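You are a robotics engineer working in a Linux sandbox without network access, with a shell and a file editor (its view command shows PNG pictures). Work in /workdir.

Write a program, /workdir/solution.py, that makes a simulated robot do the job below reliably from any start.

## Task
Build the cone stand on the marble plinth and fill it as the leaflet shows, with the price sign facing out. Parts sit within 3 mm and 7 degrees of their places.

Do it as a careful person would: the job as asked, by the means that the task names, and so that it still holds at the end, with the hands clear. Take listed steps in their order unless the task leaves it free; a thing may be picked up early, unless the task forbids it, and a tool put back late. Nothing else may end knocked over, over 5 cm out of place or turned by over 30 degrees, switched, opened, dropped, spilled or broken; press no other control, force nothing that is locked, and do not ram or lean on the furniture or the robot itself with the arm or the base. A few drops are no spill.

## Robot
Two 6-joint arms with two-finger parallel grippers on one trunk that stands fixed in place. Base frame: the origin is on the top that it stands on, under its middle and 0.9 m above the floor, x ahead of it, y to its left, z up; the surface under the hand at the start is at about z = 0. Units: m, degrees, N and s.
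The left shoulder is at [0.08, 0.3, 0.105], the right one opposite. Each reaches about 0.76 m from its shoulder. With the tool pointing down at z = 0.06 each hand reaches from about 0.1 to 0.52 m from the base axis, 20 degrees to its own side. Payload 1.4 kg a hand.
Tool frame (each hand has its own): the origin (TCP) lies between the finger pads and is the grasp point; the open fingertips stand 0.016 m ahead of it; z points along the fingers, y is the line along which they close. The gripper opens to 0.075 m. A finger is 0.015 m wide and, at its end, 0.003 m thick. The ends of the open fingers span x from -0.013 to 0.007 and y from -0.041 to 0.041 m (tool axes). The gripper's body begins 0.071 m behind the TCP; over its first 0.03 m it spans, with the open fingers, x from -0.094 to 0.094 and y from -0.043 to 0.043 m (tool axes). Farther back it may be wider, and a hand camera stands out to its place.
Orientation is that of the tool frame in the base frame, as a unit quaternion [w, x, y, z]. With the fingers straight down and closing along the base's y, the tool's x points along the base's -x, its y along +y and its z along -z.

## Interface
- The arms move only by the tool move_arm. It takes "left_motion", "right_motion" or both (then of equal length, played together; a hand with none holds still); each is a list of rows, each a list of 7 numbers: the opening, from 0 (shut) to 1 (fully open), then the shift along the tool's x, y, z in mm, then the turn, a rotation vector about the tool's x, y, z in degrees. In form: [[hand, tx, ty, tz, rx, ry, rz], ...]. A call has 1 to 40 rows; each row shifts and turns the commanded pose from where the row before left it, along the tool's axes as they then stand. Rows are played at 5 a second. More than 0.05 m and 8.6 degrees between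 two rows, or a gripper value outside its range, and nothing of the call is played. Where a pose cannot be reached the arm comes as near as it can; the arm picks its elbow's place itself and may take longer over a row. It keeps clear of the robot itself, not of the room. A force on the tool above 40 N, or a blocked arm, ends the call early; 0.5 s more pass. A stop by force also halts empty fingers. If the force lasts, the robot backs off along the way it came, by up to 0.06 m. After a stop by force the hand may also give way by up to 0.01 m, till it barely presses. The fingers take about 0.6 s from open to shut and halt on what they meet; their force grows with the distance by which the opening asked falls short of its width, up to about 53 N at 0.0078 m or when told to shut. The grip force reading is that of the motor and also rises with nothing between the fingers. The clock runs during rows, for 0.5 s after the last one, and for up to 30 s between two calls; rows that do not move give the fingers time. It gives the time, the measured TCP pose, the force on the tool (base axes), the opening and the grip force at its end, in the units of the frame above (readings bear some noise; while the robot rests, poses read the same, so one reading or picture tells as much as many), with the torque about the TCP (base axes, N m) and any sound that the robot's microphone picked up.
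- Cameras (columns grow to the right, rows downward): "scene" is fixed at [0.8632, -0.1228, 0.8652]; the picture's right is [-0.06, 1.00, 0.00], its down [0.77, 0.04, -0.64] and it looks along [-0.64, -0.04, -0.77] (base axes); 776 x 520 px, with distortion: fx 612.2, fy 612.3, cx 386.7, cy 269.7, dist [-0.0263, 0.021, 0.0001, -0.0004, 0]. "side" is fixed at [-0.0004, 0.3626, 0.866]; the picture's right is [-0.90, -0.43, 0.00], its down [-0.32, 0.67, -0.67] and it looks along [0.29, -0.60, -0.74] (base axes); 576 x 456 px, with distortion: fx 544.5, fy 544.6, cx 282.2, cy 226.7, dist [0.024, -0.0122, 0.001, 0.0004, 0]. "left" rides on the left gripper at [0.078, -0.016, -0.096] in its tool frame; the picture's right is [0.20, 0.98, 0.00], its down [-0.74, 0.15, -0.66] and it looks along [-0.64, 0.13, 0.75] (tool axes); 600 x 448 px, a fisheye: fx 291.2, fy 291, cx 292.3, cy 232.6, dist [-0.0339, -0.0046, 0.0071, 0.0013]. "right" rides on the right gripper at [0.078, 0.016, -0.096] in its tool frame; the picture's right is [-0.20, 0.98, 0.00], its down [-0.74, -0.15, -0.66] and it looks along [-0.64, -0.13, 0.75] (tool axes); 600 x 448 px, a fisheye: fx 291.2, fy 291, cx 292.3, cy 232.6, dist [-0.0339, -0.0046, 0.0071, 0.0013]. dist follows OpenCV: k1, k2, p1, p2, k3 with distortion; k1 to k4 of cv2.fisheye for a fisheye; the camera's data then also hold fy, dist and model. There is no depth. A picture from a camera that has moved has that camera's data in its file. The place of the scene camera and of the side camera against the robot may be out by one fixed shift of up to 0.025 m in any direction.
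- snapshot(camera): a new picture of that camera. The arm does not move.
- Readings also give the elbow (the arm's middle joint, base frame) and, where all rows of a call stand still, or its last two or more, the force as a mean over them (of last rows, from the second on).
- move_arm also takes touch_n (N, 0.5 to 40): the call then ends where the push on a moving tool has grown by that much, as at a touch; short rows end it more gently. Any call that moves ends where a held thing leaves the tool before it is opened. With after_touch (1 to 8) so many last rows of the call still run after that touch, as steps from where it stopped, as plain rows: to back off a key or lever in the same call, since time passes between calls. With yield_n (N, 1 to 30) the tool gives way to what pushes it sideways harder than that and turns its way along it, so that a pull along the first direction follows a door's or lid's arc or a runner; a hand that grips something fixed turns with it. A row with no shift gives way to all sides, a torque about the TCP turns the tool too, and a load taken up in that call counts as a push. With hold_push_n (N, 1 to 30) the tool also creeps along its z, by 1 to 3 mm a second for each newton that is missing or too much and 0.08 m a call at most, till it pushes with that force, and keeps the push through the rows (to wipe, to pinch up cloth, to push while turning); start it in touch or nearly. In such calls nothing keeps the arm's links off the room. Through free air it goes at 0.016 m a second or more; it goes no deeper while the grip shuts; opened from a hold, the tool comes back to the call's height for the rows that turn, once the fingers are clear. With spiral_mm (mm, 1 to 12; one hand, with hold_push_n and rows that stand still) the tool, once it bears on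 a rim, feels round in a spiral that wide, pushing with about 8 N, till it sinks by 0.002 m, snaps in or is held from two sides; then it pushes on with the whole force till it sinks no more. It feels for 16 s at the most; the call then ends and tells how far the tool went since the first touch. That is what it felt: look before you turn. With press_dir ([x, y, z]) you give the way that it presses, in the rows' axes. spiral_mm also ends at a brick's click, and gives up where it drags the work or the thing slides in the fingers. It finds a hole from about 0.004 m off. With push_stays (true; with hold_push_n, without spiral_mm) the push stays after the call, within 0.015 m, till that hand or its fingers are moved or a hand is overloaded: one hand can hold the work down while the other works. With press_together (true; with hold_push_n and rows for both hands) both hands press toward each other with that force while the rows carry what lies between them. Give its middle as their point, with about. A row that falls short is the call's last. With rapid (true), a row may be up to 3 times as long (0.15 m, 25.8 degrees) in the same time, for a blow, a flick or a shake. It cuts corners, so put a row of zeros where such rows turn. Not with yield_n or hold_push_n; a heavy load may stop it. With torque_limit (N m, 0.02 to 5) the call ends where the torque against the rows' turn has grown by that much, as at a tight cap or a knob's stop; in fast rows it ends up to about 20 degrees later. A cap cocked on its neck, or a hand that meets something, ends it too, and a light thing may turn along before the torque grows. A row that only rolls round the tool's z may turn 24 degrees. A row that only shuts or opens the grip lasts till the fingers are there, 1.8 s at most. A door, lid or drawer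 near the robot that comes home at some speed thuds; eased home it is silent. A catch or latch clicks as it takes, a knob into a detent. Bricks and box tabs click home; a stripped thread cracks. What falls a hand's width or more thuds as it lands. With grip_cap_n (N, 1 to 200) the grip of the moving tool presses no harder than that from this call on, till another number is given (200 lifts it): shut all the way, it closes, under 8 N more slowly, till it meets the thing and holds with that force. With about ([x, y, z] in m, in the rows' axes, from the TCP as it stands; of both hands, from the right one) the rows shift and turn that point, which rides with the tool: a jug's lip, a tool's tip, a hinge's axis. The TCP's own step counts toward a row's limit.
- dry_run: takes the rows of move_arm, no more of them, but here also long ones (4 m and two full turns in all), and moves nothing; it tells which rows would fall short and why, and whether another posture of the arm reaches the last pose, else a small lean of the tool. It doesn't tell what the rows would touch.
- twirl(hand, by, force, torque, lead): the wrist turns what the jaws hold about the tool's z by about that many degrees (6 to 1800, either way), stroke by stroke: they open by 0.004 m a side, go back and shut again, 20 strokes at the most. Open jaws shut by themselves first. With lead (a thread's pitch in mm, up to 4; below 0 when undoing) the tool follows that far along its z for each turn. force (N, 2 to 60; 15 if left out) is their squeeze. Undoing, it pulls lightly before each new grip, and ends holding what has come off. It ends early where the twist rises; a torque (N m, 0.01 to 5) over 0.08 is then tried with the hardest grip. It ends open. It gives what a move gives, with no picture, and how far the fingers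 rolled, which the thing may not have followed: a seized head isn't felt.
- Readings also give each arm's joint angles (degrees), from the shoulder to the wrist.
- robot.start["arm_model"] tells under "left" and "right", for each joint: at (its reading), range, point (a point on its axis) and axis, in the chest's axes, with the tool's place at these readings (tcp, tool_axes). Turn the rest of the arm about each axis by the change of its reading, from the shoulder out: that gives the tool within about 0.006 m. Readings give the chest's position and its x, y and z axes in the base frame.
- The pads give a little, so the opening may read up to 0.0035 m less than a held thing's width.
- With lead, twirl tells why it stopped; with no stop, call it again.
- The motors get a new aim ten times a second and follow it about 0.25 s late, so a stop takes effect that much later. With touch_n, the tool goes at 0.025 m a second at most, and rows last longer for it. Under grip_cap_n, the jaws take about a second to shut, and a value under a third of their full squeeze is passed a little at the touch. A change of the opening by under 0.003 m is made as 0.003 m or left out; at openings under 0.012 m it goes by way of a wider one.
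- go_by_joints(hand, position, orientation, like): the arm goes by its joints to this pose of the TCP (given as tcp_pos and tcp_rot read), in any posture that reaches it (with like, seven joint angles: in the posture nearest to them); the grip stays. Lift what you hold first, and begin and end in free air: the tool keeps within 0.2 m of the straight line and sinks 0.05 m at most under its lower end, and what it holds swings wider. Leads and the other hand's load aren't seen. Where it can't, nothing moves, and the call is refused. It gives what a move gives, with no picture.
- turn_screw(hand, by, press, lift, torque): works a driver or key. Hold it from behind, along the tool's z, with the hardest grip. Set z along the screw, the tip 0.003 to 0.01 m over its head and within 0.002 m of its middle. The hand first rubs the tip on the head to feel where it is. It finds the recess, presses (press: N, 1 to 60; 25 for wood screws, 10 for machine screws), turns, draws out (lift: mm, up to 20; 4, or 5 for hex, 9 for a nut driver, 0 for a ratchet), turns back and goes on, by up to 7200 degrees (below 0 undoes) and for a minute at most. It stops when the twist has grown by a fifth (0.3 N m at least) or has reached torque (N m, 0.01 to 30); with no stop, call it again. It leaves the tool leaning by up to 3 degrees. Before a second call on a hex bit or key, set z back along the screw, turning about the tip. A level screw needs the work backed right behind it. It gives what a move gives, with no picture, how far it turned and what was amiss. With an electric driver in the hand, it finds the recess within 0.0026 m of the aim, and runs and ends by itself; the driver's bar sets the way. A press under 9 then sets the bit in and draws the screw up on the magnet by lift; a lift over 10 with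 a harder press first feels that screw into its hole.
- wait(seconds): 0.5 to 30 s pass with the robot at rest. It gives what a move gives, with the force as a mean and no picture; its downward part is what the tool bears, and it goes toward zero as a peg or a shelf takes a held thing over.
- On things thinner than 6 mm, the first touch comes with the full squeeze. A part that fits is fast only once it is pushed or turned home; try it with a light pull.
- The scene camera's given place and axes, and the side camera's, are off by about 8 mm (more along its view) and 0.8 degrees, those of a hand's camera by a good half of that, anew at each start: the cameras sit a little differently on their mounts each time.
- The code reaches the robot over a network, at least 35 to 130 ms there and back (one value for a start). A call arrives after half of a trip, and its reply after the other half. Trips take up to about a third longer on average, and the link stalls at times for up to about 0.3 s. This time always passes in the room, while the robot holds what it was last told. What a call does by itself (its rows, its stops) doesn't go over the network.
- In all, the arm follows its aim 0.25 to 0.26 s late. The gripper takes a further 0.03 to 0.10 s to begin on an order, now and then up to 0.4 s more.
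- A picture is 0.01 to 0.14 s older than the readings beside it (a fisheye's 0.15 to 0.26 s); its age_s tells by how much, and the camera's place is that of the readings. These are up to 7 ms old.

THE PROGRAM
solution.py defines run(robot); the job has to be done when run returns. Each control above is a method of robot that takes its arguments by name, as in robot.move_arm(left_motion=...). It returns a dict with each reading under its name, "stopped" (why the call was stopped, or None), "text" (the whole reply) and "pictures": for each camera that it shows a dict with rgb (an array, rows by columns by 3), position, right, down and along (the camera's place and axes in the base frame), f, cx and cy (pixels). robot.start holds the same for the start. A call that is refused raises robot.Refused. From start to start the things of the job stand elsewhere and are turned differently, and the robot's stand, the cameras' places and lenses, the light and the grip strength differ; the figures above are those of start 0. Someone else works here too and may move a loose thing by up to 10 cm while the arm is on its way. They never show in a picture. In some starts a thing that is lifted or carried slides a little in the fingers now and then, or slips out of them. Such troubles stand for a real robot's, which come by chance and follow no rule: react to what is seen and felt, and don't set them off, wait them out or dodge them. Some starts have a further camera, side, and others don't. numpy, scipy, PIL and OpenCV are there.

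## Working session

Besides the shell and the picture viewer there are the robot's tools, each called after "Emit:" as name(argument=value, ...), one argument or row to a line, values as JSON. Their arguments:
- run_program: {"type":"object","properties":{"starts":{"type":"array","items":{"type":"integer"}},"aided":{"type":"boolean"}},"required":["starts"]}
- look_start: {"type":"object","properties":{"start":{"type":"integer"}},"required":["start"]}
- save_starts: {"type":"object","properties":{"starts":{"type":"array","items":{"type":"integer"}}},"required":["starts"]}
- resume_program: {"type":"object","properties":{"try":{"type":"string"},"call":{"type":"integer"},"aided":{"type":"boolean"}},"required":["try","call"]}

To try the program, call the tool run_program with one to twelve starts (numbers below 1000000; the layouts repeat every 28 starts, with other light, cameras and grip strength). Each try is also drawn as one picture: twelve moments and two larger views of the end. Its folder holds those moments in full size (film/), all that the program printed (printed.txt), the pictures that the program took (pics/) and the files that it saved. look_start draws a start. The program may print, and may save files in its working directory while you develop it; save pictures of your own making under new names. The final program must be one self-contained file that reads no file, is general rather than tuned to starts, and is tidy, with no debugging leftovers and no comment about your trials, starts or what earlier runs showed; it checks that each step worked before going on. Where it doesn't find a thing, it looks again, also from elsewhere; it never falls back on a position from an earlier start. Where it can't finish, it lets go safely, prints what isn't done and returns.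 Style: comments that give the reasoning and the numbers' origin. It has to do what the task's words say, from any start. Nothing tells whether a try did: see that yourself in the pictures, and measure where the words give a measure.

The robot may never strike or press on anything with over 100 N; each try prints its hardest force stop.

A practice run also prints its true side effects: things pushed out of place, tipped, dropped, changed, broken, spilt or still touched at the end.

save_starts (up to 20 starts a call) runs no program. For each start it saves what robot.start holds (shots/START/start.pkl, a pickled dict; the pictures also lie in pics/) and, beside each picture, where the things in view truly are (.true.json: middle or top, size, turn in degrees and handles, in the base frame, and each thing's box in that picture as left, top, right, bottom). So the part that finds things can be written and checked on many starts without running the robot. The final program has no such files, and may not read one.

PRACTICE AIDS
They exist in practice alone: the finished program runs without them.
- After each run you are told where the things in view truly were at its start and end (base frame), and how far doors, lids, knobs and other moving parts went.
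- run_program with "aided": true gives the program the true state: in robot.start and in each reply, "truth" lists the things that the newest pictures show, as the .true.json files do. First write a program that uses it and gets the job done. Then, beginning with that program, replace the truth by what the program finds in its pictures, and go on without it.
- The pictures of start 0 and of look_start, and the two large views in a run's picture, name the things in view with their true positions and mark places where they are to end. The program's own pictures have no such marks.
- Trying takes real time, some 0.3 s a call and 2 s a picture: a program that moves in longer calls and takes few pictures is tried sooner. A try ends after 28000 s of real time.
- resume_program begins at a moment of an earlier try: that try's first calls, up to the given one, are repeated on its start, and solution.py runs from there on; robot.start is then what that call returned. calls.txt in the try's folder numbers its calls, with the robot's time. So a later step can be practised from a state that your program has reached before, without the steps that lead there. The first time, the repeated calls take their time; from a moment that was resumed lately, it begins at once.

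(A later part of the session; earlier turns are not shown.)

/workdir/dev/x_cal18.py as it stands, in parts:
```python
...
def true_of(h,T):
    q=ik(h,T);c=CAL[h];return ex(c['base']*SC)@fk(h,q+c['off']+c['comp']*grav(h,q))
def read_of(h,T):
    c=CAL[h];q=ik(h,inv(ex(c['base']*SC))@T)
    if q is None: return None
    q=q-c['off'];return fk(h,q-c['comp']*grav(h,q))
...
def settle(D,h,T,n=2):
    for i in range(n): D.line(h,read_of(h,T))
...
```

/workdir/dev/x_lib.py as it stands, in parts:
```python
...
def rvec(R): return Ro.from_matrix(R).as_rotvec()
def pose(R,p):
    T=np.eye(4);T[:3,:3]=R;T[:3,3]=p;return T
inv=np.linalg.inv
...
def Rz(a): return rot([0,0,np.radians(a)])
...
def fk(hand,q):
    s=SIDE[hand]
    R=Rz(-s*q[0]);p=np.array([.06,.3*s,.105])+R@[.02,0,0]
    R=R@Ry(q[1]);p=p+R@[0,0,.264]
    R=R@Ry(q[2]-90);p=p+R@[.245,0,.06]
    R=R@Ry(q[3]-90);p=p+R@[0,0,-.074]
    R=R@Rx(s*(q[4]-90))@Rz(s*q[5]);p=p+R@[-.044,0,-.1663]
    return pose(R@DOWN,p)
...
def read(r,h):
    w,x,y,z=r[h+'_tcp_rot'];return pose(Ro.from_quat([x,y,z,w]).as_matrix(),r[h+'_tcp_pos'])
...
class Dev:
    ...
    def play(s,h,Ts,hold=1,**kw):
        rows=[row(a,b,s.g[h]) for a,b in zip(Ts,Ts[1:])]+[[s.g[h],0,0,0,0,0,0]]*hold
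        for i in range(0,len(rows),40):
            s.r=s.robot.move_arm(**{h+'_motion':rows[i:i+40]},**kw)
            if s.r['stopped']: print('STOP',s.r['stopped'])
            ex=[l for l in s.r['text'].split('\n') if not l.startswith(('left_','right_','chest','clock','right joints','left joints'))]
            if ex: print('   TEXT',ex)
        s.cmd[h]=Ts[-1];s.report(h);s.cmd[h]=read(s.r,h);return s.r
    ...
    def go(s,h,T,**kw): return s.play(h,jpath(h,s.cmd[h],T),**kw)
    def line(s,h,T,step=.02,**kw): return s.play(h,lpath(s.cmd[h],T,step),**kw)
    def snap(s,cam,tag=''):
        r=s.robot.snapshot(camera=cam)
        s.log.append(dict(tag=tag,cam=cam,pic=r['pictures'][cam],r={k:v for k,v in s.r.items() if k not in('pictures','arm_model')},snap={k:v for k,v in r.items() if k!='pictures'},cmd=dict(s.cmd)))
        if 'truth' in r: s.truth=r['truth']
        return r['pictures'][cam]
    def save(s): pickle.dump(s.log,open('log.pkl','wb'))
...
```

View /workdir/v/m0.png

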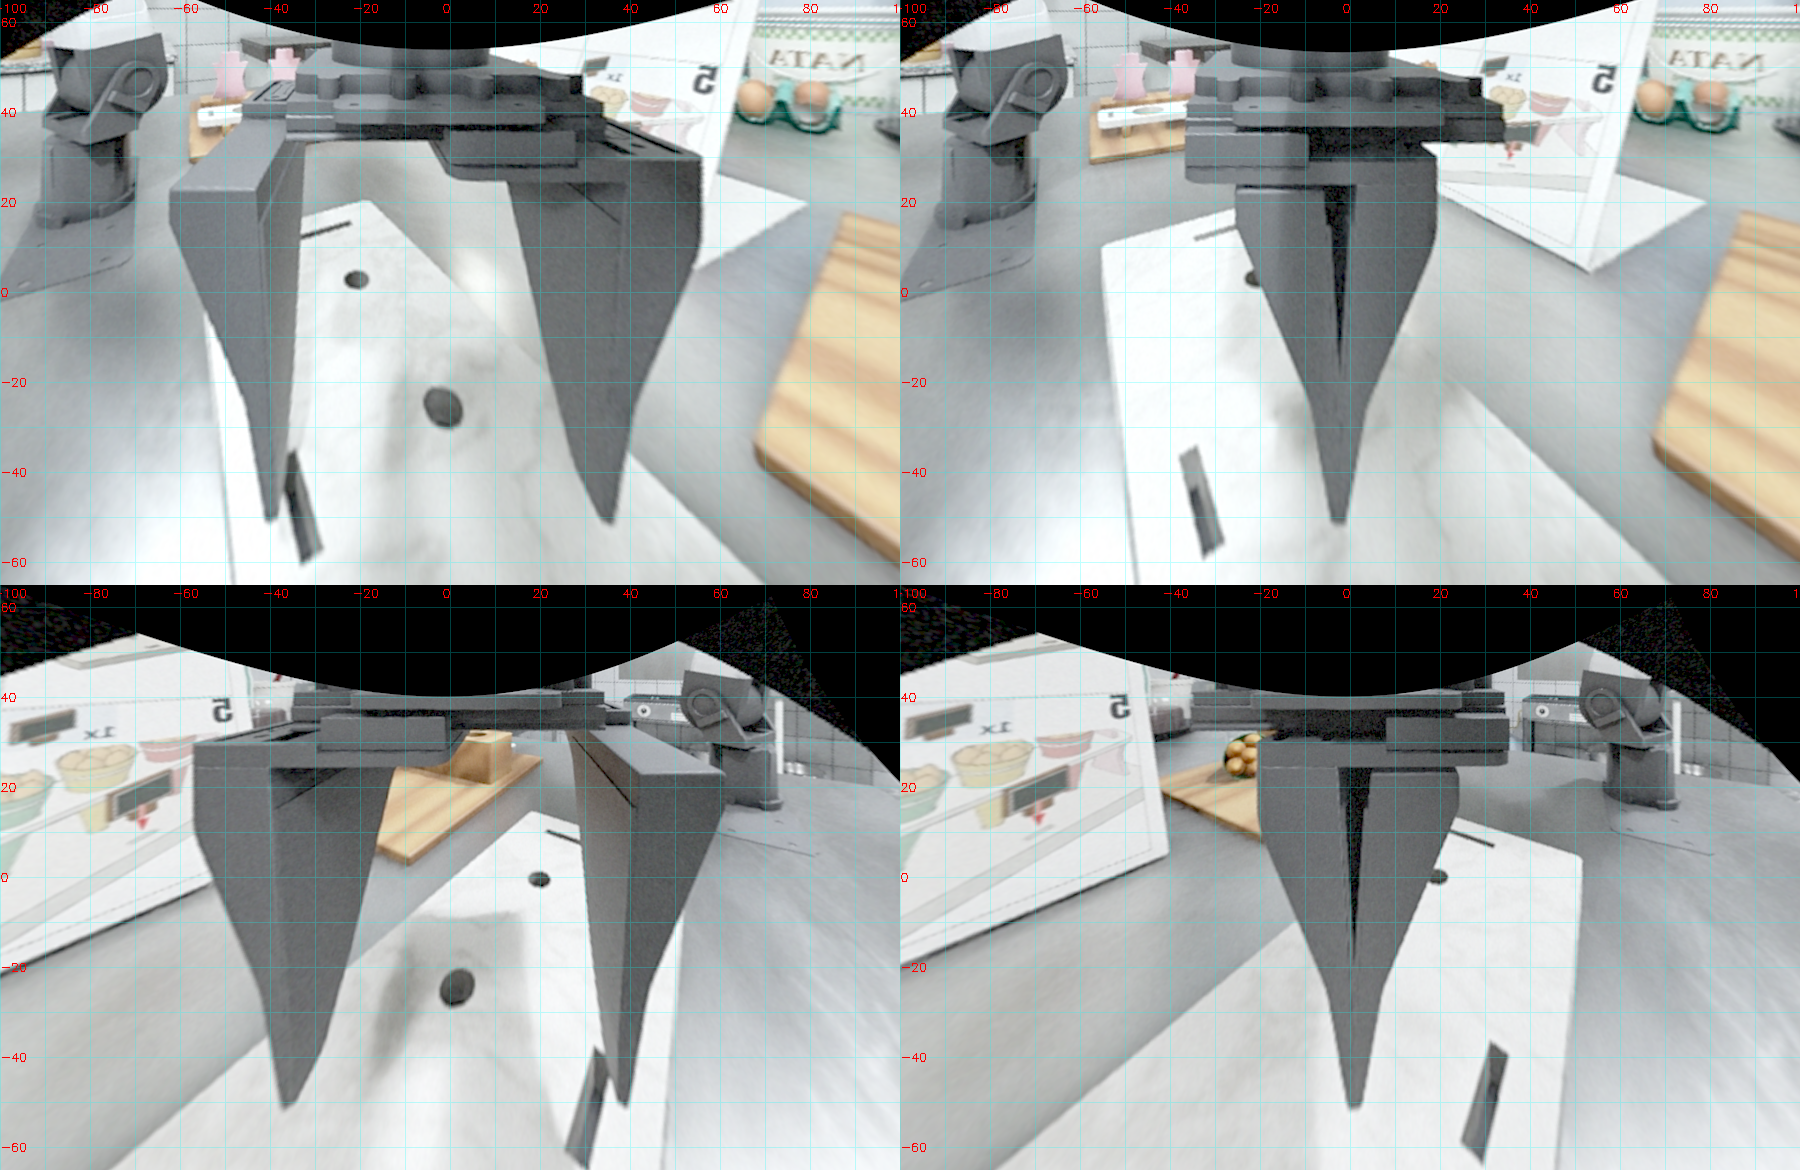

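View /workdir/v/m1.png

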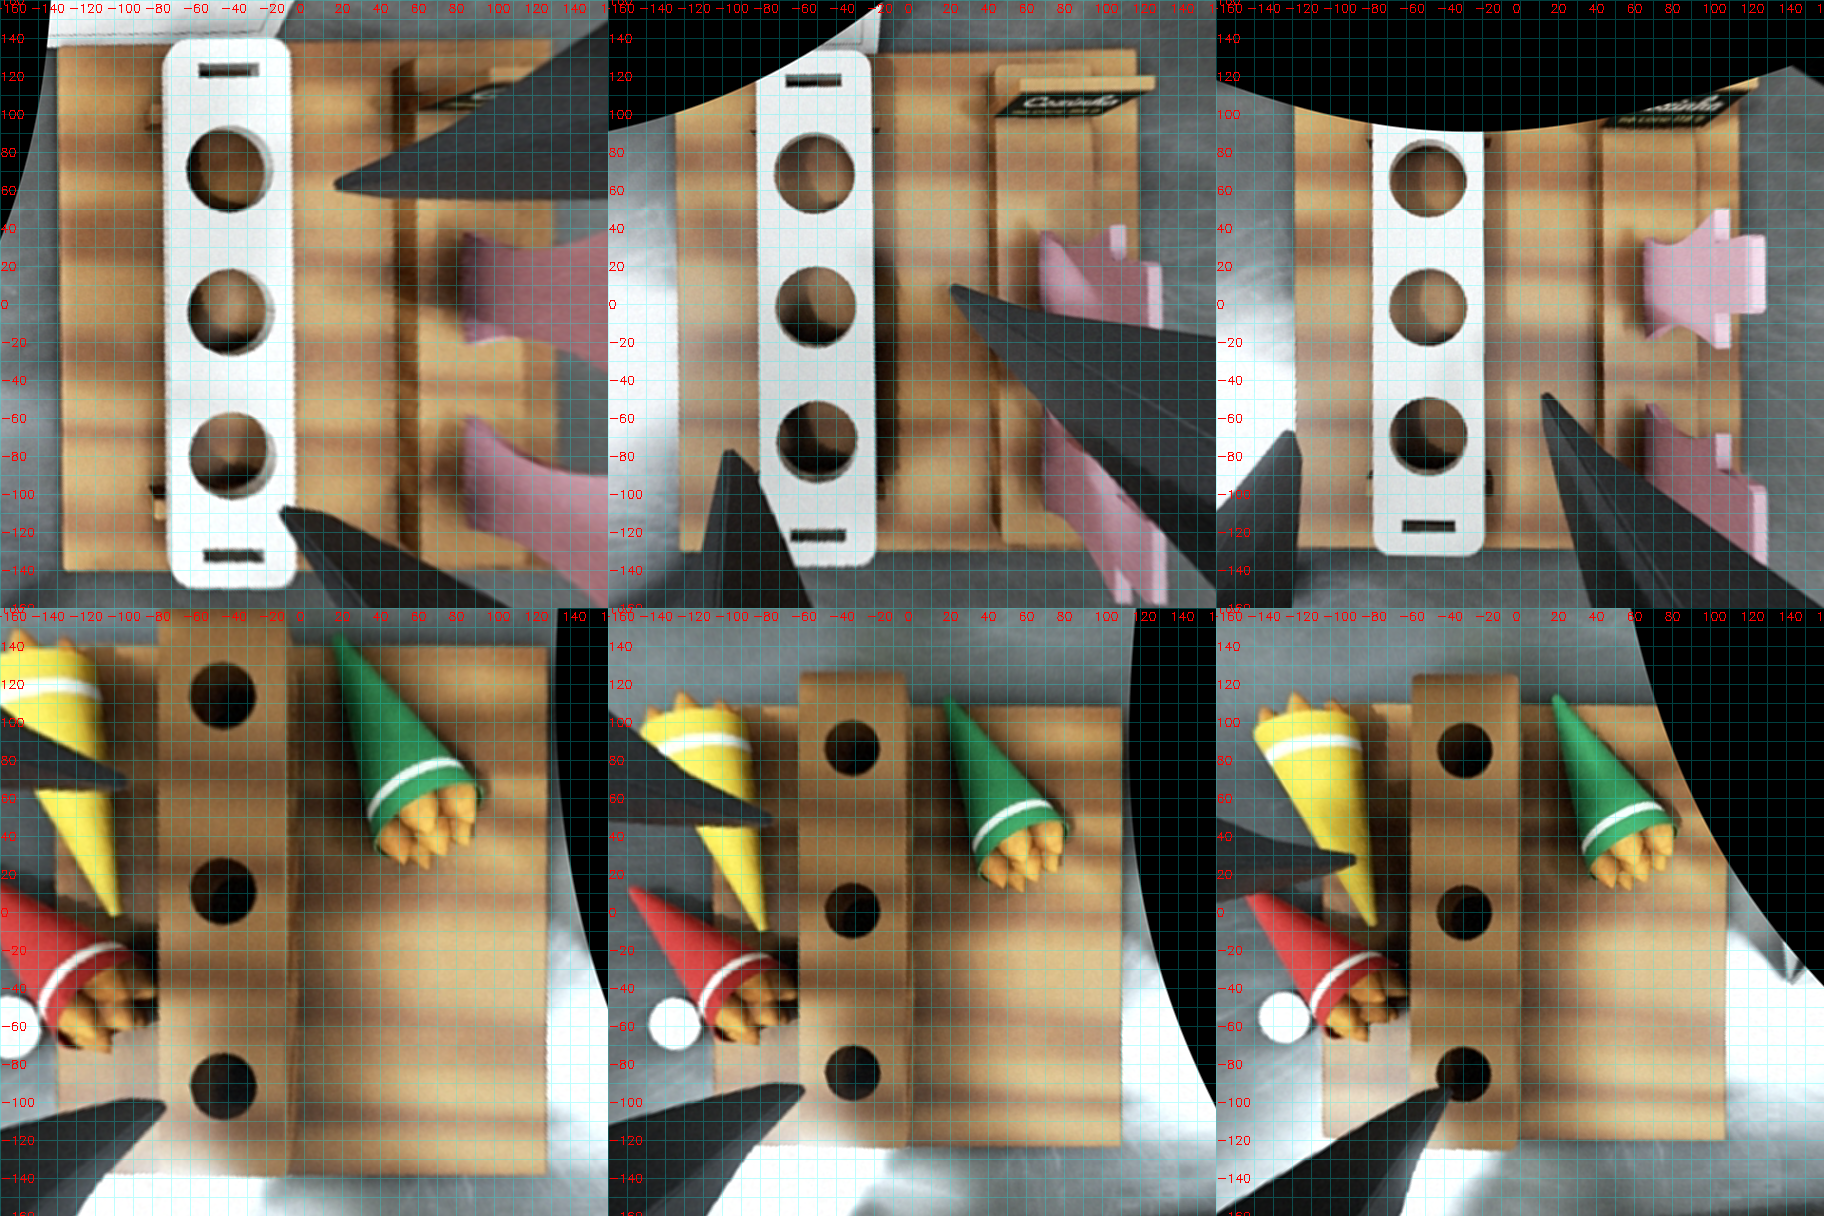

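```bash
cd /workdir/dev && tail -4 ../runs/006_start18/calls.txt; cat > x4.py <<'E'
def run(robot):
    D=Dev(robot);h='right';D.g[h]=0
    try:
        D.go('left',fk('left',[-10,-10,100,40,90,0]))
        W=pose(Rz(-87),[.183,-.022,.022])
        Tt=true_of(h,read(D.r,h));G=inv(Tt)@pose(Rz(.1),[.259,-.1402,.1175])
        def target(dx,dy,dz,yaw): return W@pose(Rz(90+yaw),[.115+dx*.001,.014+dy*.001,.031+dz*.001])@inv(G)
        def state(tag):
            X=inv(W@pose(Rz(90),[.115,.014,.031]))@true_of(h,read(D.r,h))@G
            print('  ==',tag,'along,lat,z',np.round(X[:3,3]*1000,1),np.round(np.degrees(rvec(X[:3,:3])),1),D.r['right_force'])
        D.go(h,read_of(h,target(0,0,45,0)))
        for dx,dy,yaw in [(0,0,0),(1.5,0,0),(-1.5,1.5,0),(0,0,2),(0,-2,-1)]:
            print('TRIAL',dx,dy,yaw)
            settle(D,h,target(dx,dy,17,yaw),3);state('above');D.snap(h,'above')
            t=time.time()
            D.play(h,[D.cmd[h]],hold=5,hold_push_n=10,spiral_mm=3);state('spiral %.1f'%(time.time()-t));D.snap(h,'in')
            print([t for t in D.truth if t['name']=='pink upright' and t['centre'][1]>-.3])
            T=D.cmd[h].copy();T[2,3]+=.03;D.line(h,T,step=.004);state('out')
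    finally: D.save()
E
cat x_lib.py x_cal18.py x4.py > ../solution.py
```

```text
84 128.2 s move_arm
85 128.3 s snapshot
86 130.2 s move_arm
87 130.3 s snapshot
```

```bash
cd /workdir && ls && cat dev/x_lib.py && cat dev/x_cal18.py && cat dev/x4.py
```

```text
a1.py
a2.py
a3.py
a4.py
a5.py
ana.py
cal18.pkl
dev
geo.py
kin0.py
mont.py
pics
runs
shots
solution.py
start0
tr.py
v
import time, pickle
import numpy as np, cv2
from scipy.spatial.transform import Rotation as Ro
np.set_printoptions(precision=4,suppress=True,linewidth=170)
SIDE={'left':1.0,'right':-1.0}
def rot(v): return Ro.from_rotvec(v).as_matrix()
def rvec(R): return Ro.from_matrix(R).as_rotvec()
def pose(R,p):
    T=np.eye(4);T[:3,:3]=R;T[:3,3]=p;return T
inv=np.linalg.inv
def Rx(a): return rot([np.radians(a),0,0])
def Ry(a): return rot([0,np.radians(a),0])
def Rz(a): return rot([0,0,np.radians(a)])
DOWN=np.diag([-1.,1,-1])
LO=np.array([-148,-88,2,-88,2,-118.]);HI=np.array([173,118,175,88,178,118.])
def fk(hand,q):
    s=SIDE[hand]
    R=Rz(-s*q[0]);p=np.array([.06,.3*s,.105])+R@[.02,0,0]
    R=R@Ry(q[1]);p=p+R@[0,0,.264]
    R=R@Ry(q[2]-90);p=p+R@[.245,0,.06]
    R=R@Ry(q[3]-90);p=p+R@[0,0,-.074]
    R=R@Rx(s*(q[4]-90))@Rz(s*q[5]);p=p+R@[-.044,0,-.1663]
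    return pose(R@DOWN,p)
def ik(hand,T):
    s=SIDE[hand];x,z=T[:3,0],T[:3,2]
    w=T[:3,3]-.044*x-.1663*z-[.06,.3*s,.105]
    a=np.arctan2(w[1],w[0]);R=rot([0,0,a]);w=R.T@w;zl=R.T@z
    yaw=np.arcsin(np.clip(zl[1],-1,1));pit=np.arctan2(-zl[0],-zl[2])
    r=w[0]-.02+.074*np.sin(pit);h=w[2]+.074*np.cos(pit)
    L1=.264;L2=np.hypot(.245,.06);c=(r*r+h*h-L1*L1-L2*L2)/(2*L1*L2)
    if abs(c)>1: return None
    e=np.arccos(c);q2=np.arctan2(r,h)-np.arctan2(L2*np.sin(e),L1+L2*c);q3=e+np.arctan2(.06,.245)
    q4=np.pi+pit-q2-q3
    M=(R@rot([0,pit,0])@rot([yaw,0,0])).T@T[:3,:3]@DOWN
    return np.degrees([-s*a,q2,q3,q4,np.pi/2+s*yaw,s*np.arctan2(M[1,0],M[0,0])])
def margin(q): return -99 if q is None else np.minimum(q-LO,HI-q).min()
def read(r,h):
    w,x,y,z=r[h+'_tcp_rot'];return pose(Ro.from_quat([x,y,z,w]).as_matrix(),r[h+'_tcp_pos'])
def joints(r,h): return np.delete(np.array(r[h+'_joint angles']),2)
def campose(p): return pose(np.array([p['right'],p['down'],p['along']]).T,p['position'])
def row(A,B,g):
    D=inv(A)@B
    return [float(g),*map(float,D[:3,3]*1000),*map(float,np.degrees(rvec(D[:3,:3])))]
def jpath(hand,A,B):
    qa,qb=ik(hand,A),ik(hand,B)
    for n in range(1,200):
        Ts=[A]+[fk(hand,qa+(qb-qa)*i/n) for i in range(1,n)]+[B]
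        rs=np.array([row(a,b,0) for a,b in zip(Ts,Ts[1:])])
        if np.linalg.norm(rs[:,1:4],axis=1).max()<35 and np.linalg.norm(rs[:,4:],axis=1).max()<7.5: return Ts
def lpath(A,B,step=.02,ang=5):
    v=rvec(A[:3,:3].T@B[:3,:3]);n=max(1,int(np.ceil(max(np.linalg.norm(B[:3,3]-A[:3,3])/step,np.degrees(np.linalg.norm(v))/ang))))
    return [pose(A[:3,:3]@rot(v*i/n),A[:3,3]+(B[:3,3]-A[:3,3])*i/n) for i in range(n+1)]
def mount(hand):
    s=SIDE[hand]
    a=np.array([-.64,.13*s,.755]);a/=np.linalg.norm(a);r=np.array([.2*s,.98,0]);r-=a*(a@r);r/=np.linalg.norm(r)
    return pose(np.array([r,np.cross(a,r),a]).T,[.078,-.016*s,-.096])
HULL=np.array([[0,.04,.016],[0,-.04,.016],[.094,.02,-.09],[.094,-.02,-.09],[-.094,.05,-.07],[-.094,-.05,-.07],[-.044,0,-.17]])
def selfgap(hand,T):
    q=ik(hand,T)
    if q is None: return -1
    s=SIDE[hand];R=Rz(-s*q[0]);p=np.array([.06,.3*s,.105])+R@[.02,0,0];e=p+R@Ry(q[1])@[0,0,.264]
    A=np.vstack([np.linspace(p,e,12),np.linspace(p,[.06,.3*s,0],4)])
    P=HULL@T[:3,:3].T+T[:3,3]
    return np.linalg.norm(A[:,None]-P[None],axis=2).min()
def view(hand,target,az,el,dist,zmin=.11,up=10):
    """tool pose whose camera is at (az, el, dist) from target"""
    d=np.array([np.cos(np.radians(el))*np.cos(np.radians(az)),np.cos(np.radians(el))*np.sin(np.radians(az)),np.sin(np.radians(el))])
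    best=None
    for u in (up,up+10,up+20):
      for roll in range(0,360,10):
        a=-d;r=np.cross([0,0,1.],a);r/=np.linalg.norm(r)
        R=np.array([r,np.cross(a,r),a]).T@Rz(roll)@Rx(-u)
        T=pose(R,np.array(target)+d*dist)@inv(mount(hand));m=margin(ik(hand,T))
        P=HULL@T[:3,:3].T+T[:3,3]
        if m>4 and selfgap(hand,T)>.085 and P[:,2].min()>zmin and (best is None or min(m,30)-u*.5>best[0]): best=(min(m,30)-u*.5,T)
    return None if best is None else best[1]
class Dev:
    def __init__(s,robot):
        s.robot=robot;s.r=robot.start;s.cmd={h:read(s.r,h) for h in SIDE};s.g={h:1. for h in SIDE};s.log=[];s.truth=robot.start.get('truth')
    def play(s,h,Ts,hold=1,**kw):
        rows=[row(a,b,s.g[h]) for a,b in zip(Ts,Ts[1:])]+[[s.g[h],0,0,0,0,0,0]]*hold
        for i in range(0,len(rows),40):
            s.r=s.robot.move_arm(**{h+'_motion':rows[i:i+40]},**kw)
            if s.r['stopped']: print('STOP',s.r['stopped'])
            ex=[l for l in s.r['text'].split('\n') if not l.startswith(('left_','right_','chest','clock','right joints','left joints'))]
            if ex: print('   TEXT',ex)
        s.cmd[h]=Ts[-1];s.report(h);s.cmd[h]=read(s.r,h);return s.r
    def report(s,h,tag=''):
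        M=read(s.r,h);C=s.cmd[h]
        print(tag,h,'t %.1f'%s.r['clock'],'p',M[:3,3],'err',np.round((M[:3,3]-C[:3,3])*1000,1),np.round(np.degrees(rvec(M[:3,:3]@C[:3,:3].T)),1),'F',s.r[h+'_force'],s.r[h+'_ft_torque'],'gap',s.r[h+'_finger_gap'],s.r[h+'_grip_force'])
    def go(s,h,T,**kw): return s.play(h,jpath(h,s.cmd[h],T),**kw)
    def line(s,h,T,step=.02,**kw): return s.play(h,lpath(s.cmd[h],T,step),**kw)
    def snap(s,cam,tag=''):
        r=s.robot.snapshot(camera=cam)
        s.log.append(dict(tag=tag,cam=cam,pic=r['pictures'][cam],r={k:v for k,v in s.r.items() if k not in('pictures','arm_model')},snap={k:v for k,v in r.items() if k!='pictures'},cmd=dict(s.cmd)))
        if 'truth' in r: s.truth=r['truth']
        return r['pictures'][cam]
    def save(s): pickle.dump(s.log,open('log.pkl','wb'))
def thing(tr,name,i=0): return [t for t in tr if t['name']==name][i]
CAL={'left':dict(off=[-1.22,.24,.36,.32,-.39,-3.27],comp=[0,.05,.07,.73,.58,0],mount=[-1.35,-3.64,-11.89,-.31,-.22,.04],base=[2.77,-.27,-2.15,.24,-1.26,-.87]),
'right':dict(off=[-.99,.01,.21,.63,1.24,-5.27],comp=[0,.08,.12,.61,-.05,0],mount=[-.13,-1.29,12.59,-.4,.36,.14],base=[2.35,3.78,-3.,-.18,-1.05,.99])}
SC=np.array([.001]*3+[np.pi/180]*3)
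def ex(v): return pose(rot(v[3:]),v[:3])
def frames(hand,q):
    s=SIDE[hand];F=[]
    p=np.array([.06,.3*s,.105]);F.append((p,np.array([0,0,-s])))
    R=Rz(-s*q[0]);p=p+R@[.02,0,0];F.append((p,R[:,1]))
    R=R@Ry(q[1]);p=p+R@[0,0,.264];F.append((p,R[:,1]))
    R=R@Ry(q[2]-90);p=p+R@[.245,0,.06];F.append((p,R[:,1]))
    R=R@Ry(q[3]-90);p=p+R@[0,0,-.074];F.append((p,s*R[:,0]))
    R=R@Rx(s*(q[4]-90));F.append((p,s*R[:,2]));c=p+R@[0,0,-.06]
    return F,c
def grav(hand,q):
    F,c=frames(hand,q);P=[f[0] for f in F]
    M=[(1,1.2,(P[1]+P[2])/2),(2,1.0,(P[2]+P[3])/2),(3,.4,P[4]),(5,.9,c)]
    return np.array([sum(np.cross(x-p,[0,0,-9.8*m])@a for j,m,x in M if j>=i) for i,(p,a) in enumerate(F)])
def true_of(h,T):
    q=ik(h,T);c=CAL[h];return ex(c['base']*SC)@fk(h,q+c['off']+c['comp']*grav(h,q))
def read_of(h,T):
    c=CAL[h];q=ik(h,inv(ex(c['base']*SC))@T)
    if q is None: return None
    q=q-c['off'];return fk(h,q-c['comp']*grav(h,q))
def cam_of(h,r,p): return true_of(h,read(r,h))@inv(read(r,h))@campose(p)@ex(CAL[h]['mount']*SC)
def ok(h,T,zmin=.11):
    P=HULL@T[:3,:3].T+T[:3,3]
    return margin(ik(h,T))>3 and selfgap(h,T)>.08 and P[:,2].min()>zmin and ((P[:,0]-.6*P[:,2])[P[:,1]<.04]<.385).all() and P[:,0].min()>.06 and P[:,0].max()<.6
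def settle(D,h,T,n=2):
    for i in range(n): D.line(h,read_of(h,T))
def views(D,h,tag,P,n,rng,els,ds,zmin,azs=(0,360)):
    for it in range(6000):
        if n==0: return
        az=rng.uniform(*azs);el=rng.uniform(*els);d=rng.uniform(*ds)
        dv=np.array([np.cos(np.radians(el))*np.cos(np.radians(az)),np.cos(np.radians(el))*np.sin(np.radians(az)),np.sin(np.radians(el))])
        a=-dv;r=np.cross([0,0,1.],a);r/=np.linalg.norm(r)
        R=np.array([r,np.cross(a,r),a]).T@Rz(rng.uniform(0,360))@Rx(-rng.uniform(12,25))
        T=read_of(h,pose(R,P+dv*d)@inv(mount(h)))
        if T is None or not ok(h,T,zmin): continue
        if not all(ok(h,X,zmin-.01) for X in jpath(h,D.cmd[h],T)[1:]): continue
        D.go(h,T);D.snap(h,tag);n-=1
    print('too few views',tag,n)
def run(robot):
    D=Dev(robot);h='right';D.g[h]=0
    try:
        D.go('left',fk('left',[-10,-10,100,40,90,0]))
        W=pose(Rz(-87),[.183,-.022,.022])
        Tt=true_of(h,read(D.r,h));G=inv(Tt)@pose(Rz(.1),[.259,-.1402,.1175])
        def target(dx,dy,dz,yaw): return W@pose(Rz(90+yaw),[.115+dx*.001,.014+dy*.001,.031+dz*.001])@inv(G)
        def state(tag):
            X=inv(W@pose(Rz(90),[.115,.014,.031]))@true_of(h,read(D.r,h))@G
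            print('  ==',tag,'along,lat,z',np.round(X[:3,3]*1000,1),np.round(np.degrees(rvec(X[:3,:3])),1),D.r['right_force'])
        D.go(h,read_of(h,target(0,0,45,0)))
        for dx,dy,yaw in [(0,0,0),(1.5,0,0),(-1.5,1.5,0),(0,0,2),(0,-2,-1)]:
            print('TRIAL',dx,dy,yaw)
            settle(D,h,target(dx,dy,17,yaw),3);state('above');D.snap(h,'above')
            t=time.time()
            D.play(h,[D.cmd[h]],hold=5,hold_push_n=10,spiral_mm=3);state('spiral %.1f'%(time.time()-t));D.snap(h,'in')
            print([t for t in D.truth if t['name']=='pink upright' and t['centre'][1]>-.3])
            T=D.cmd[h].copy();T[2,3]+=.03;D.line(h,T,step=.004);state('out')
    finally: D.save()
```

```bash
cd /workdir && cat ana.py && cat a3.py && cat tr.py geo.py mont.py
```

```text
import sys;sys.path.insert(0,'/workdir/dev')
from x_lib import *
from geo import *
from mont import mont
from scipy.optimize import least_squares
from scipy.ndimage import map_coordinates
def cproj(p,c):
    q=dict(p);q.update(position=[0,0,0],right=[1,0,0],down=[0,1,0],along=[0,0,1]);return proj(q,c)
def app(T,P): return P@T[:3,:3].T+T[:3,3]
def ex(v): return pose(rot(v[3:]),v[:3])
def rect(cx,cy,w,h,n,m,inset=.001):
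    a=np.linspace(-w/2+inset,w/2-inset,n);b=np.linspace(-h/2+inset,h/2-inset,m)
    P=np.r_[np.c_[a,a*0-h/2],np.c_[a,a*0+h/2],np.c_[b*0-w/2,b],np.c_[b*0+w/2,b]]+[cx,cy]
    N=np.r_[[[0,-1]]*n,[[0,1]]*n,[[-1,0]]*m,[[1,0]]*m]
    return P,N.astype(float)
def circ(cx,cy,r,n):
    a=np.arange(n)*2*np.pi/n;N=np.c_[np.cos(a),np.sin(a)];return N*r+[cx,cy],N
def stack(outer,holes):
    P=np.vstack([outer[0]]+[h[0] for h in holes]);N=np.vstack([outer[1]]+[-h[1] for h in holes])
    k=np.r_[np.zeros(len(outer[0])),np.ones(len(P)-len(outer[0]))]
    return np.c_[P,P[:,0]*0],np.c_[N,N[:,0]*0],k
def normals(p,T,P,N):
    uv=cproj(p,app(T,P));t=cproj(p,app(T,P+1e-4*np.cross([0,0,1],N)))-uv;o=cproj(p,app(T,P+1e-4*N))-uv
    n=np.c_[-t[:,1],t[:,0]];n/=np.linalg.norm(n,axis=1)[:,None];n*=np.sign((n*o).sum(1))[:,None]
    return uv,n
def search(L,uv,n,R,thr=6):
    s=np.arange(-R-1,R+1.01,.25)
    X=uv[:,None]+s[None,:,None]*n[:,None]
    v=map_coordinates(L,[X[...,1],X[...,0]],order=3,cval=0,prefilter=False)
    g=v[:,:-4]-v[:,4:];s=s[2:-2]
    i=np.argmax(g*np.exp(-(s/R)**2*.5),1).clip(1,len(s)-2);r=np.arange(len(i))
    for _ in range(4): i=(i+np.where(g[r,i+1]>g[r,i],1,np.where(g[r,i-1]>g[r,i],-1,0))).clip(1,len(s)-2)
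    a,b,c=g[r,i-1],g[r,i],g[r,i+1]
    d=s[i]+.25*np.clip(.5*(a-c)/(a-2*b+c-1e-9),-1,1)
    ok=(b>thr)&(uv[:,0]>4)&(uv[:,0]<595)&(uv[:,1]>4)&(uv[:,1]<443)
    return uv+d[:,None]*n,ok
def lum(p): return p['rgb'].astype(float).min(2)
def init(p,T,P,N,k,rng=36):
    L=cv2.GaussianBlur(lum(p),(0,0),1.5);best=(-1e9,)
    G=np.arange(-rng,rng+1,2.5)/291
    for rz in np.radians(np.arange(-6,6.1,2)):
      for sc in (.96,1,1.04):
        for a in G:
            Rs=Ro.from_rotvec(np.c_[G*0+a,G,G*0+rz]).as_matrix()
            def val(Q):
                c=app(T,Q);c=c+(sc-1)*c.mean(0)
                uv=cproj(p,np.einsum('kij,nj->kni',Rs,c));x=np.rint(uv).astype(int)
                ok=(x[...,0]>=0)&(x[...,0]<600)&(x[...,1]>=0)&(x[...,1]<448)
                return L[x[...,1].clip(0,447),x[...,0].clip(0,599)],ok
            (i,o1),(o,o2)=val(P-.003*N),val(P+.003*N)
            s=(np.tanh((i-o)/50)*o1*o2).sum(1);j=s.argmax()
            if s[j]>best[0]:
                T2=T.copy();T2[:3,3]+=(sc-1)*app(T,P).mean(0);best=(s[j],pose(Rs[j],[0,0,0])@T2)
    return best[1]
def refine(p,T,P,N,Rs=(8,5,3,2,2)):
    L=lum(p)
    for R in Rs:
        uv,n=normals(p,T,P,N);m,ok=search(L,uv,n,R)
        f=lambda v:((cproj(p,app(T@ex(v),P[ok]))-m[ok])*n[ok]).sum(1)
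        r=least_squares(f,np.zeros(6),loss='cauchy',f_scale=R/6,x_scale=[.001]*3+[.01]*3);T=T@ex(r.x)
    return T,m,n,ok,r.fun
def plinth(g):
    xs,ys,sw,sl,hx,hy,hr,gy,gl,gw,W,H=g
    return stack(rect(0,0,W,H,30,12,.008),[rect(-xs,ys,sw,sl,2,8,.002),rect(xs,ys,sw,sl,2,8,.002),circ(-hx,hy,hr,12),circ(0,hy,hr,12),circ(hx,hy,hr,12),rect(0,gy,gl,gw,6,2,.002)])
def ba(obs,model,g,fixed,iters=3):
    g=np.array(g,float);free=[i for i in range(len(g)) if i not in fixed]
    for it in range(iters):
        P,N,k=model(g);H=0;b=0
        for o in obs:
            o['T'],m,n,ok,res=refine(o['pic'],o['T'],P,N,(4,2) if it==0 else (2,))
            def f(v):
                gg=g.copy();gg[free]+=v[6:];return ((cproj(o['pic'],app(o['T']@ex(v[:6]),model(gg)[0][ok]))-m[ok])*n[ok]).sum(1)
            v=np.zeros(6+len(free));r=f(v);J=np.array([(f(v+1e-6*e)-r)/1e-6 for e in np.eye(len(v))]).T
            w=1/(1+(r/(1. if it==0 else .4))**2);A=J.T@(J*w[:,None]);c=J.T@(w*r)
            K=A[6:,:6]@inv(A[:6,:6]);H=H+A[6:,6:]-K@A[:6,6:];b=b+c[6:]-K@c[:6];o['res']=np.median(np.abs(r));o['n']=(np.abs(r)<.7).sum()
        g[free]-=np.linalg.solve(H+np.eye(len(free))*1e3,b)
        print(np.round(g*1000,2),np.median([o['res'] for o in obs]))
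    return g
exec(open('/workdir/dev/x_cal18.py').read())
def setcam(p,C):
    q=dict(p);q.update(position=C[:3,3],right=C[:3,0],down=C[:3,1],along=C[:3,2]);return q
def grid(p,T,w,h,ppm,step=10,gain=1):
    """view of the plane z=0 of frame T (x right, y up), with a mm grid"""
    im=plane_view(p,T[:3,3],T[:3,0],-T[:3,1],w/1000,h/1000,1/ppm/1000)[...,::-1].copy()
    if gain!=1: im=(255*(im/255.)**(1/gain)).astype(np.uint8)
    ov=im.copy()
    for x in range(-int(w/2//step)*step,int(w/2)+1,step):
        u=int((x+w/2)*ppm);cv2.line(ov,(u,0),(u,im.shape[0]),(255,255,0),1)
    for y in range(-int(h/2//step)*step,int(h/2)+1,step):
        v=int((h/2-y)*ppm);cv2.line(ov,(0,v),(im.shape[1],v),(255,255,0),1)
    im=cv2.addWeighted(im,.75,ov,.25,0)
    for x in range(-int(w/2//step)*step,int(w/2)+1,step):
        if x%(2*step)==0: cv2.putText(im,str(x),(int((x+w/2)*ppm)-8,12),0,.4,(0,0,255),1)
    for y in range(-int(h/2//step)*step,int(h/2)+1,step):
        if y%(2*step)==0: cv2.putText(im,str(y),(0,int((h/2-y)*ppm)+4),0,.4,(0,0,255),1)
    return im
from ana import *
O=pickle.load(open('cal18.pkl','rb'))
def frames(hand,q):
    s=SIDE[hand];F=[]
    p=np.array([.06,.3*s,.105]);F.append((p,np.array([0,0,-s])))
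    R=Rz(-s*q[0]);p=p+R@[.02,0,0];F.append((p,R[:,1]))
    R=R@Ry(q[1]);p=p+R@[0,0,.264];F.append((p,R[:,1]))
    R=R@Ry(q[2]-90);p=p+R@[.245,0,.06];F.append((p,R[:,1]))
    R=R@Ry(q[3]-90);p=p+R@[0,0,-.074];F.append((p,s*R[:,0]))
    R=R@Rx(s*(q[4]-90));F.append((p,s*R[:,2]));c=p+R@[0,0,-.06]
    return F,c
def grav(hand,q):
    F,c=frames(hand,q);P=[f[0] for f in F]
    M=[(1,1.2,(P[1]+P[2])/2),(2,1.0,(P[2]+P[3])/2),(3,.4,P[4]),(5,.9,c)]
    return np.array([sum(np.cross(x-p,[0,0,-9.8*m])@a for j,m,x in M if j>=i) for i,(p,a) in enumerate(F)])
def fit(h,use,verbose=True):
    D=[o for o in O if o['h']==h]
    Q=[ik(h,o['tcp']) for o in D];G=[grav(h,q) for q in Q];Mo=[inv(o['tcp'])@o['R'] for o in D];S=[np.tanh((ik(h,o['cmd'])-q)/.1) for o,q in zip(D,Q)]
    dirs=[np.sign(Q[i]-Q[i-1]) if i else np.zeros(6) for i in range(len(Q))]
    names=['off']*6+['comp']*6+['mount']*6+['base']*6+['back']*6+['scale']*6+['quad']*6
    sig=np.array([3]*6+[1]*6+[4,4,4,.5,.5,.5]+[2,2,2,.5,.5,.5]+[.5]*6+[1]*6+[1]*6)*np.array([n in use for n in names])
    def res(v,raw=False):
        x=v*sig;r=[]
        for o,q,g,m,d in zip(D,Q,G,Mo,dirs):
            sc=np.array([.001]*3+[np.pi/180]*3)
            q0=np.radians(q-[45,0,100,70,75,0])
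            C=ex(x[18:24]*sc)@fk(h,q+x[:6]+x[6:12]*g+x[24:30]*d+x[30:36]*np.sin(q0)+x[36:42]*(np.cos(q0)-1))@m@ex(x[12:18]*sc)
            r.append(np.r_[(o['C'][:3,3]-C[:3,3])*1000,np.degrees(rvec(o['C'][:3,:3]@C[:3,:3].T))])
        r=np.array(r)
        return r if raw else np.r_[(r/[.5,.5,.5,.15,.15,.15]).ravel(),v]
    r=least_squares(res,np.zeros(len(sig)));x=r.x*sig
    print(h,use,'rms',res(r.x,True).std(0).round(2))
    for n in use: print('    ',n,x[np.array(names)==n].round(2))
    return res(r.x,True)
if __name__=='__main__':
  for h in SIDE:
    fit(h,['off','mount']);fit(h,['off','comp','mount']);fit(h,['off','comp','mount','base']);fit(h,['off','comp','mount','base','back']);fit(h,['off','comp','mount','base','back','scale','quad'])
import json,glob,sys,pickle,numpy as np
def truth(s):
    out={}
    for f in sorted(glob.glob(f'shots/{s}/pics/*.true.json')):
        seen={}
        for t in json.load(open(f))['things']:
            n=t['name']; seen[n]=seen.get(n,0)+1
            out.setdefault(n+('' if seen[n]==1 else str(seen[n])),t)
    return out
if __name__=='__main__':
  for s in range(40):
    T=truth(s); d=pickle.load(open(f'shots/{s}/start.pkl','rb'))
    f=lambda n:'%s(%4d,%4d,%2d|%4d,%2d)'%(n[:3],*(np.array(T[n]['centre'])*1000),T[n]['yaw'],T[n]['tilt']) if n in T else n[:3]+'?'
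    g=lambda n:'%s(%4d,%4d|%4d)'%(n[-11:-8] if 'board' in n else n[:3],*(np.array(T[n]['centre'][:2])*1000),T[n]['yaw']) if n in T else n[:3]+'?'
    print('%2d'%s,*[g(n) for n in ['marble plinth','wooden parts board','wooden cone board','leaflet']],*[f(n) for n in ['red snack cone','yellow snack cone','green snack cone']], 'side' in d['pictures'])
import numpy as np,cv2
def proj(p,P):
    P=np.asarray(P,float); sh=P.shape[:-1]
    R=np.array([p['right'],p['down'],p['along']],float)
    c=(P.reshape(-1,3)-np.array(p['position']))@R.T
    k=np.array(p.get('dist',[0]*5),float)
    if p.get('model')=='fisheye':
        r=np.hypot(c[:,0],c[:,1])+1e-12; th=np.arctan2(r,c[:,2]); t2=th*th
        td=th*(1+t2*(k[0]+t2*(k[1]+t2*(k[2]+t2*k[3]))))
        x=c[:,0]/r*td;y=c[:,1]/r*td
    else:
        x=c[:,0]/c[:,2];y=c[:,1]/c[:,2];r2=x*x+y*y
        g=1+r2*(k[0]+r2*(k[1]+r2*k[4]))
        x,y=x*g+2*k[2]*x*y+k[3]*(r2+2*x*x),y*g+k[2]*(r2+2*y*y)+2*k[3]*x*y
    return np.stack([p['f']*x+p['cx'],p.get('fy',p['f'])*y+p['cy']],-1).reshape(*sh,2)
def plane_view(p,o,u,v,w,h,res):
    a,b=np.meshgrid((np.arange(int(w/res))+.5)*res-w/2,(np.arange(int(h/res))+.5)*res-h/2)
    uv=proj(p,np.array(o)+a[...,None]*np.array(u)+b[...,None]*np.array(v)).astype(np.float32)
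    return cv2.remap(p['rgb'],uv[...,0],uv[...,1],cv2.INTER_CUBIC)
import cv2,numpy as np,sys
def mont(files,out,cols,scale=1.0,labels=None):
    ims=[]
    for i,f in enumerate(files):
        im=cv2.imread(f) if isinstance(f,str) else f
        if im is None: im=np.zeros((100,100,3),np.uint8)
        im=cv2.resize(im,None,fx=scale,fy=scale,interpolation=cv2.INTER_AREA if scale<1 else cv2.INTER_CUBIC)
        if labels: cv2.putText(im,str(labels[i]),(5,20),0,0.7,(0,255,255),2)
        ims.append(im)
    h=max(i.shape[0] for i in ims);w=max(i.shape[1] for i in ims)
    rows=(len(ims)+cols-1)//cols
    M=np.zeros((rows*h,cols*w,3),np.uint8)
    for i,im in enumerate(ims):
        r,c=divmod(i,cols);M[r*h:r*h+im.shape[0],c*w:c*w+im.shape[1]]=im
    cv2.imwrite(out,M)
```

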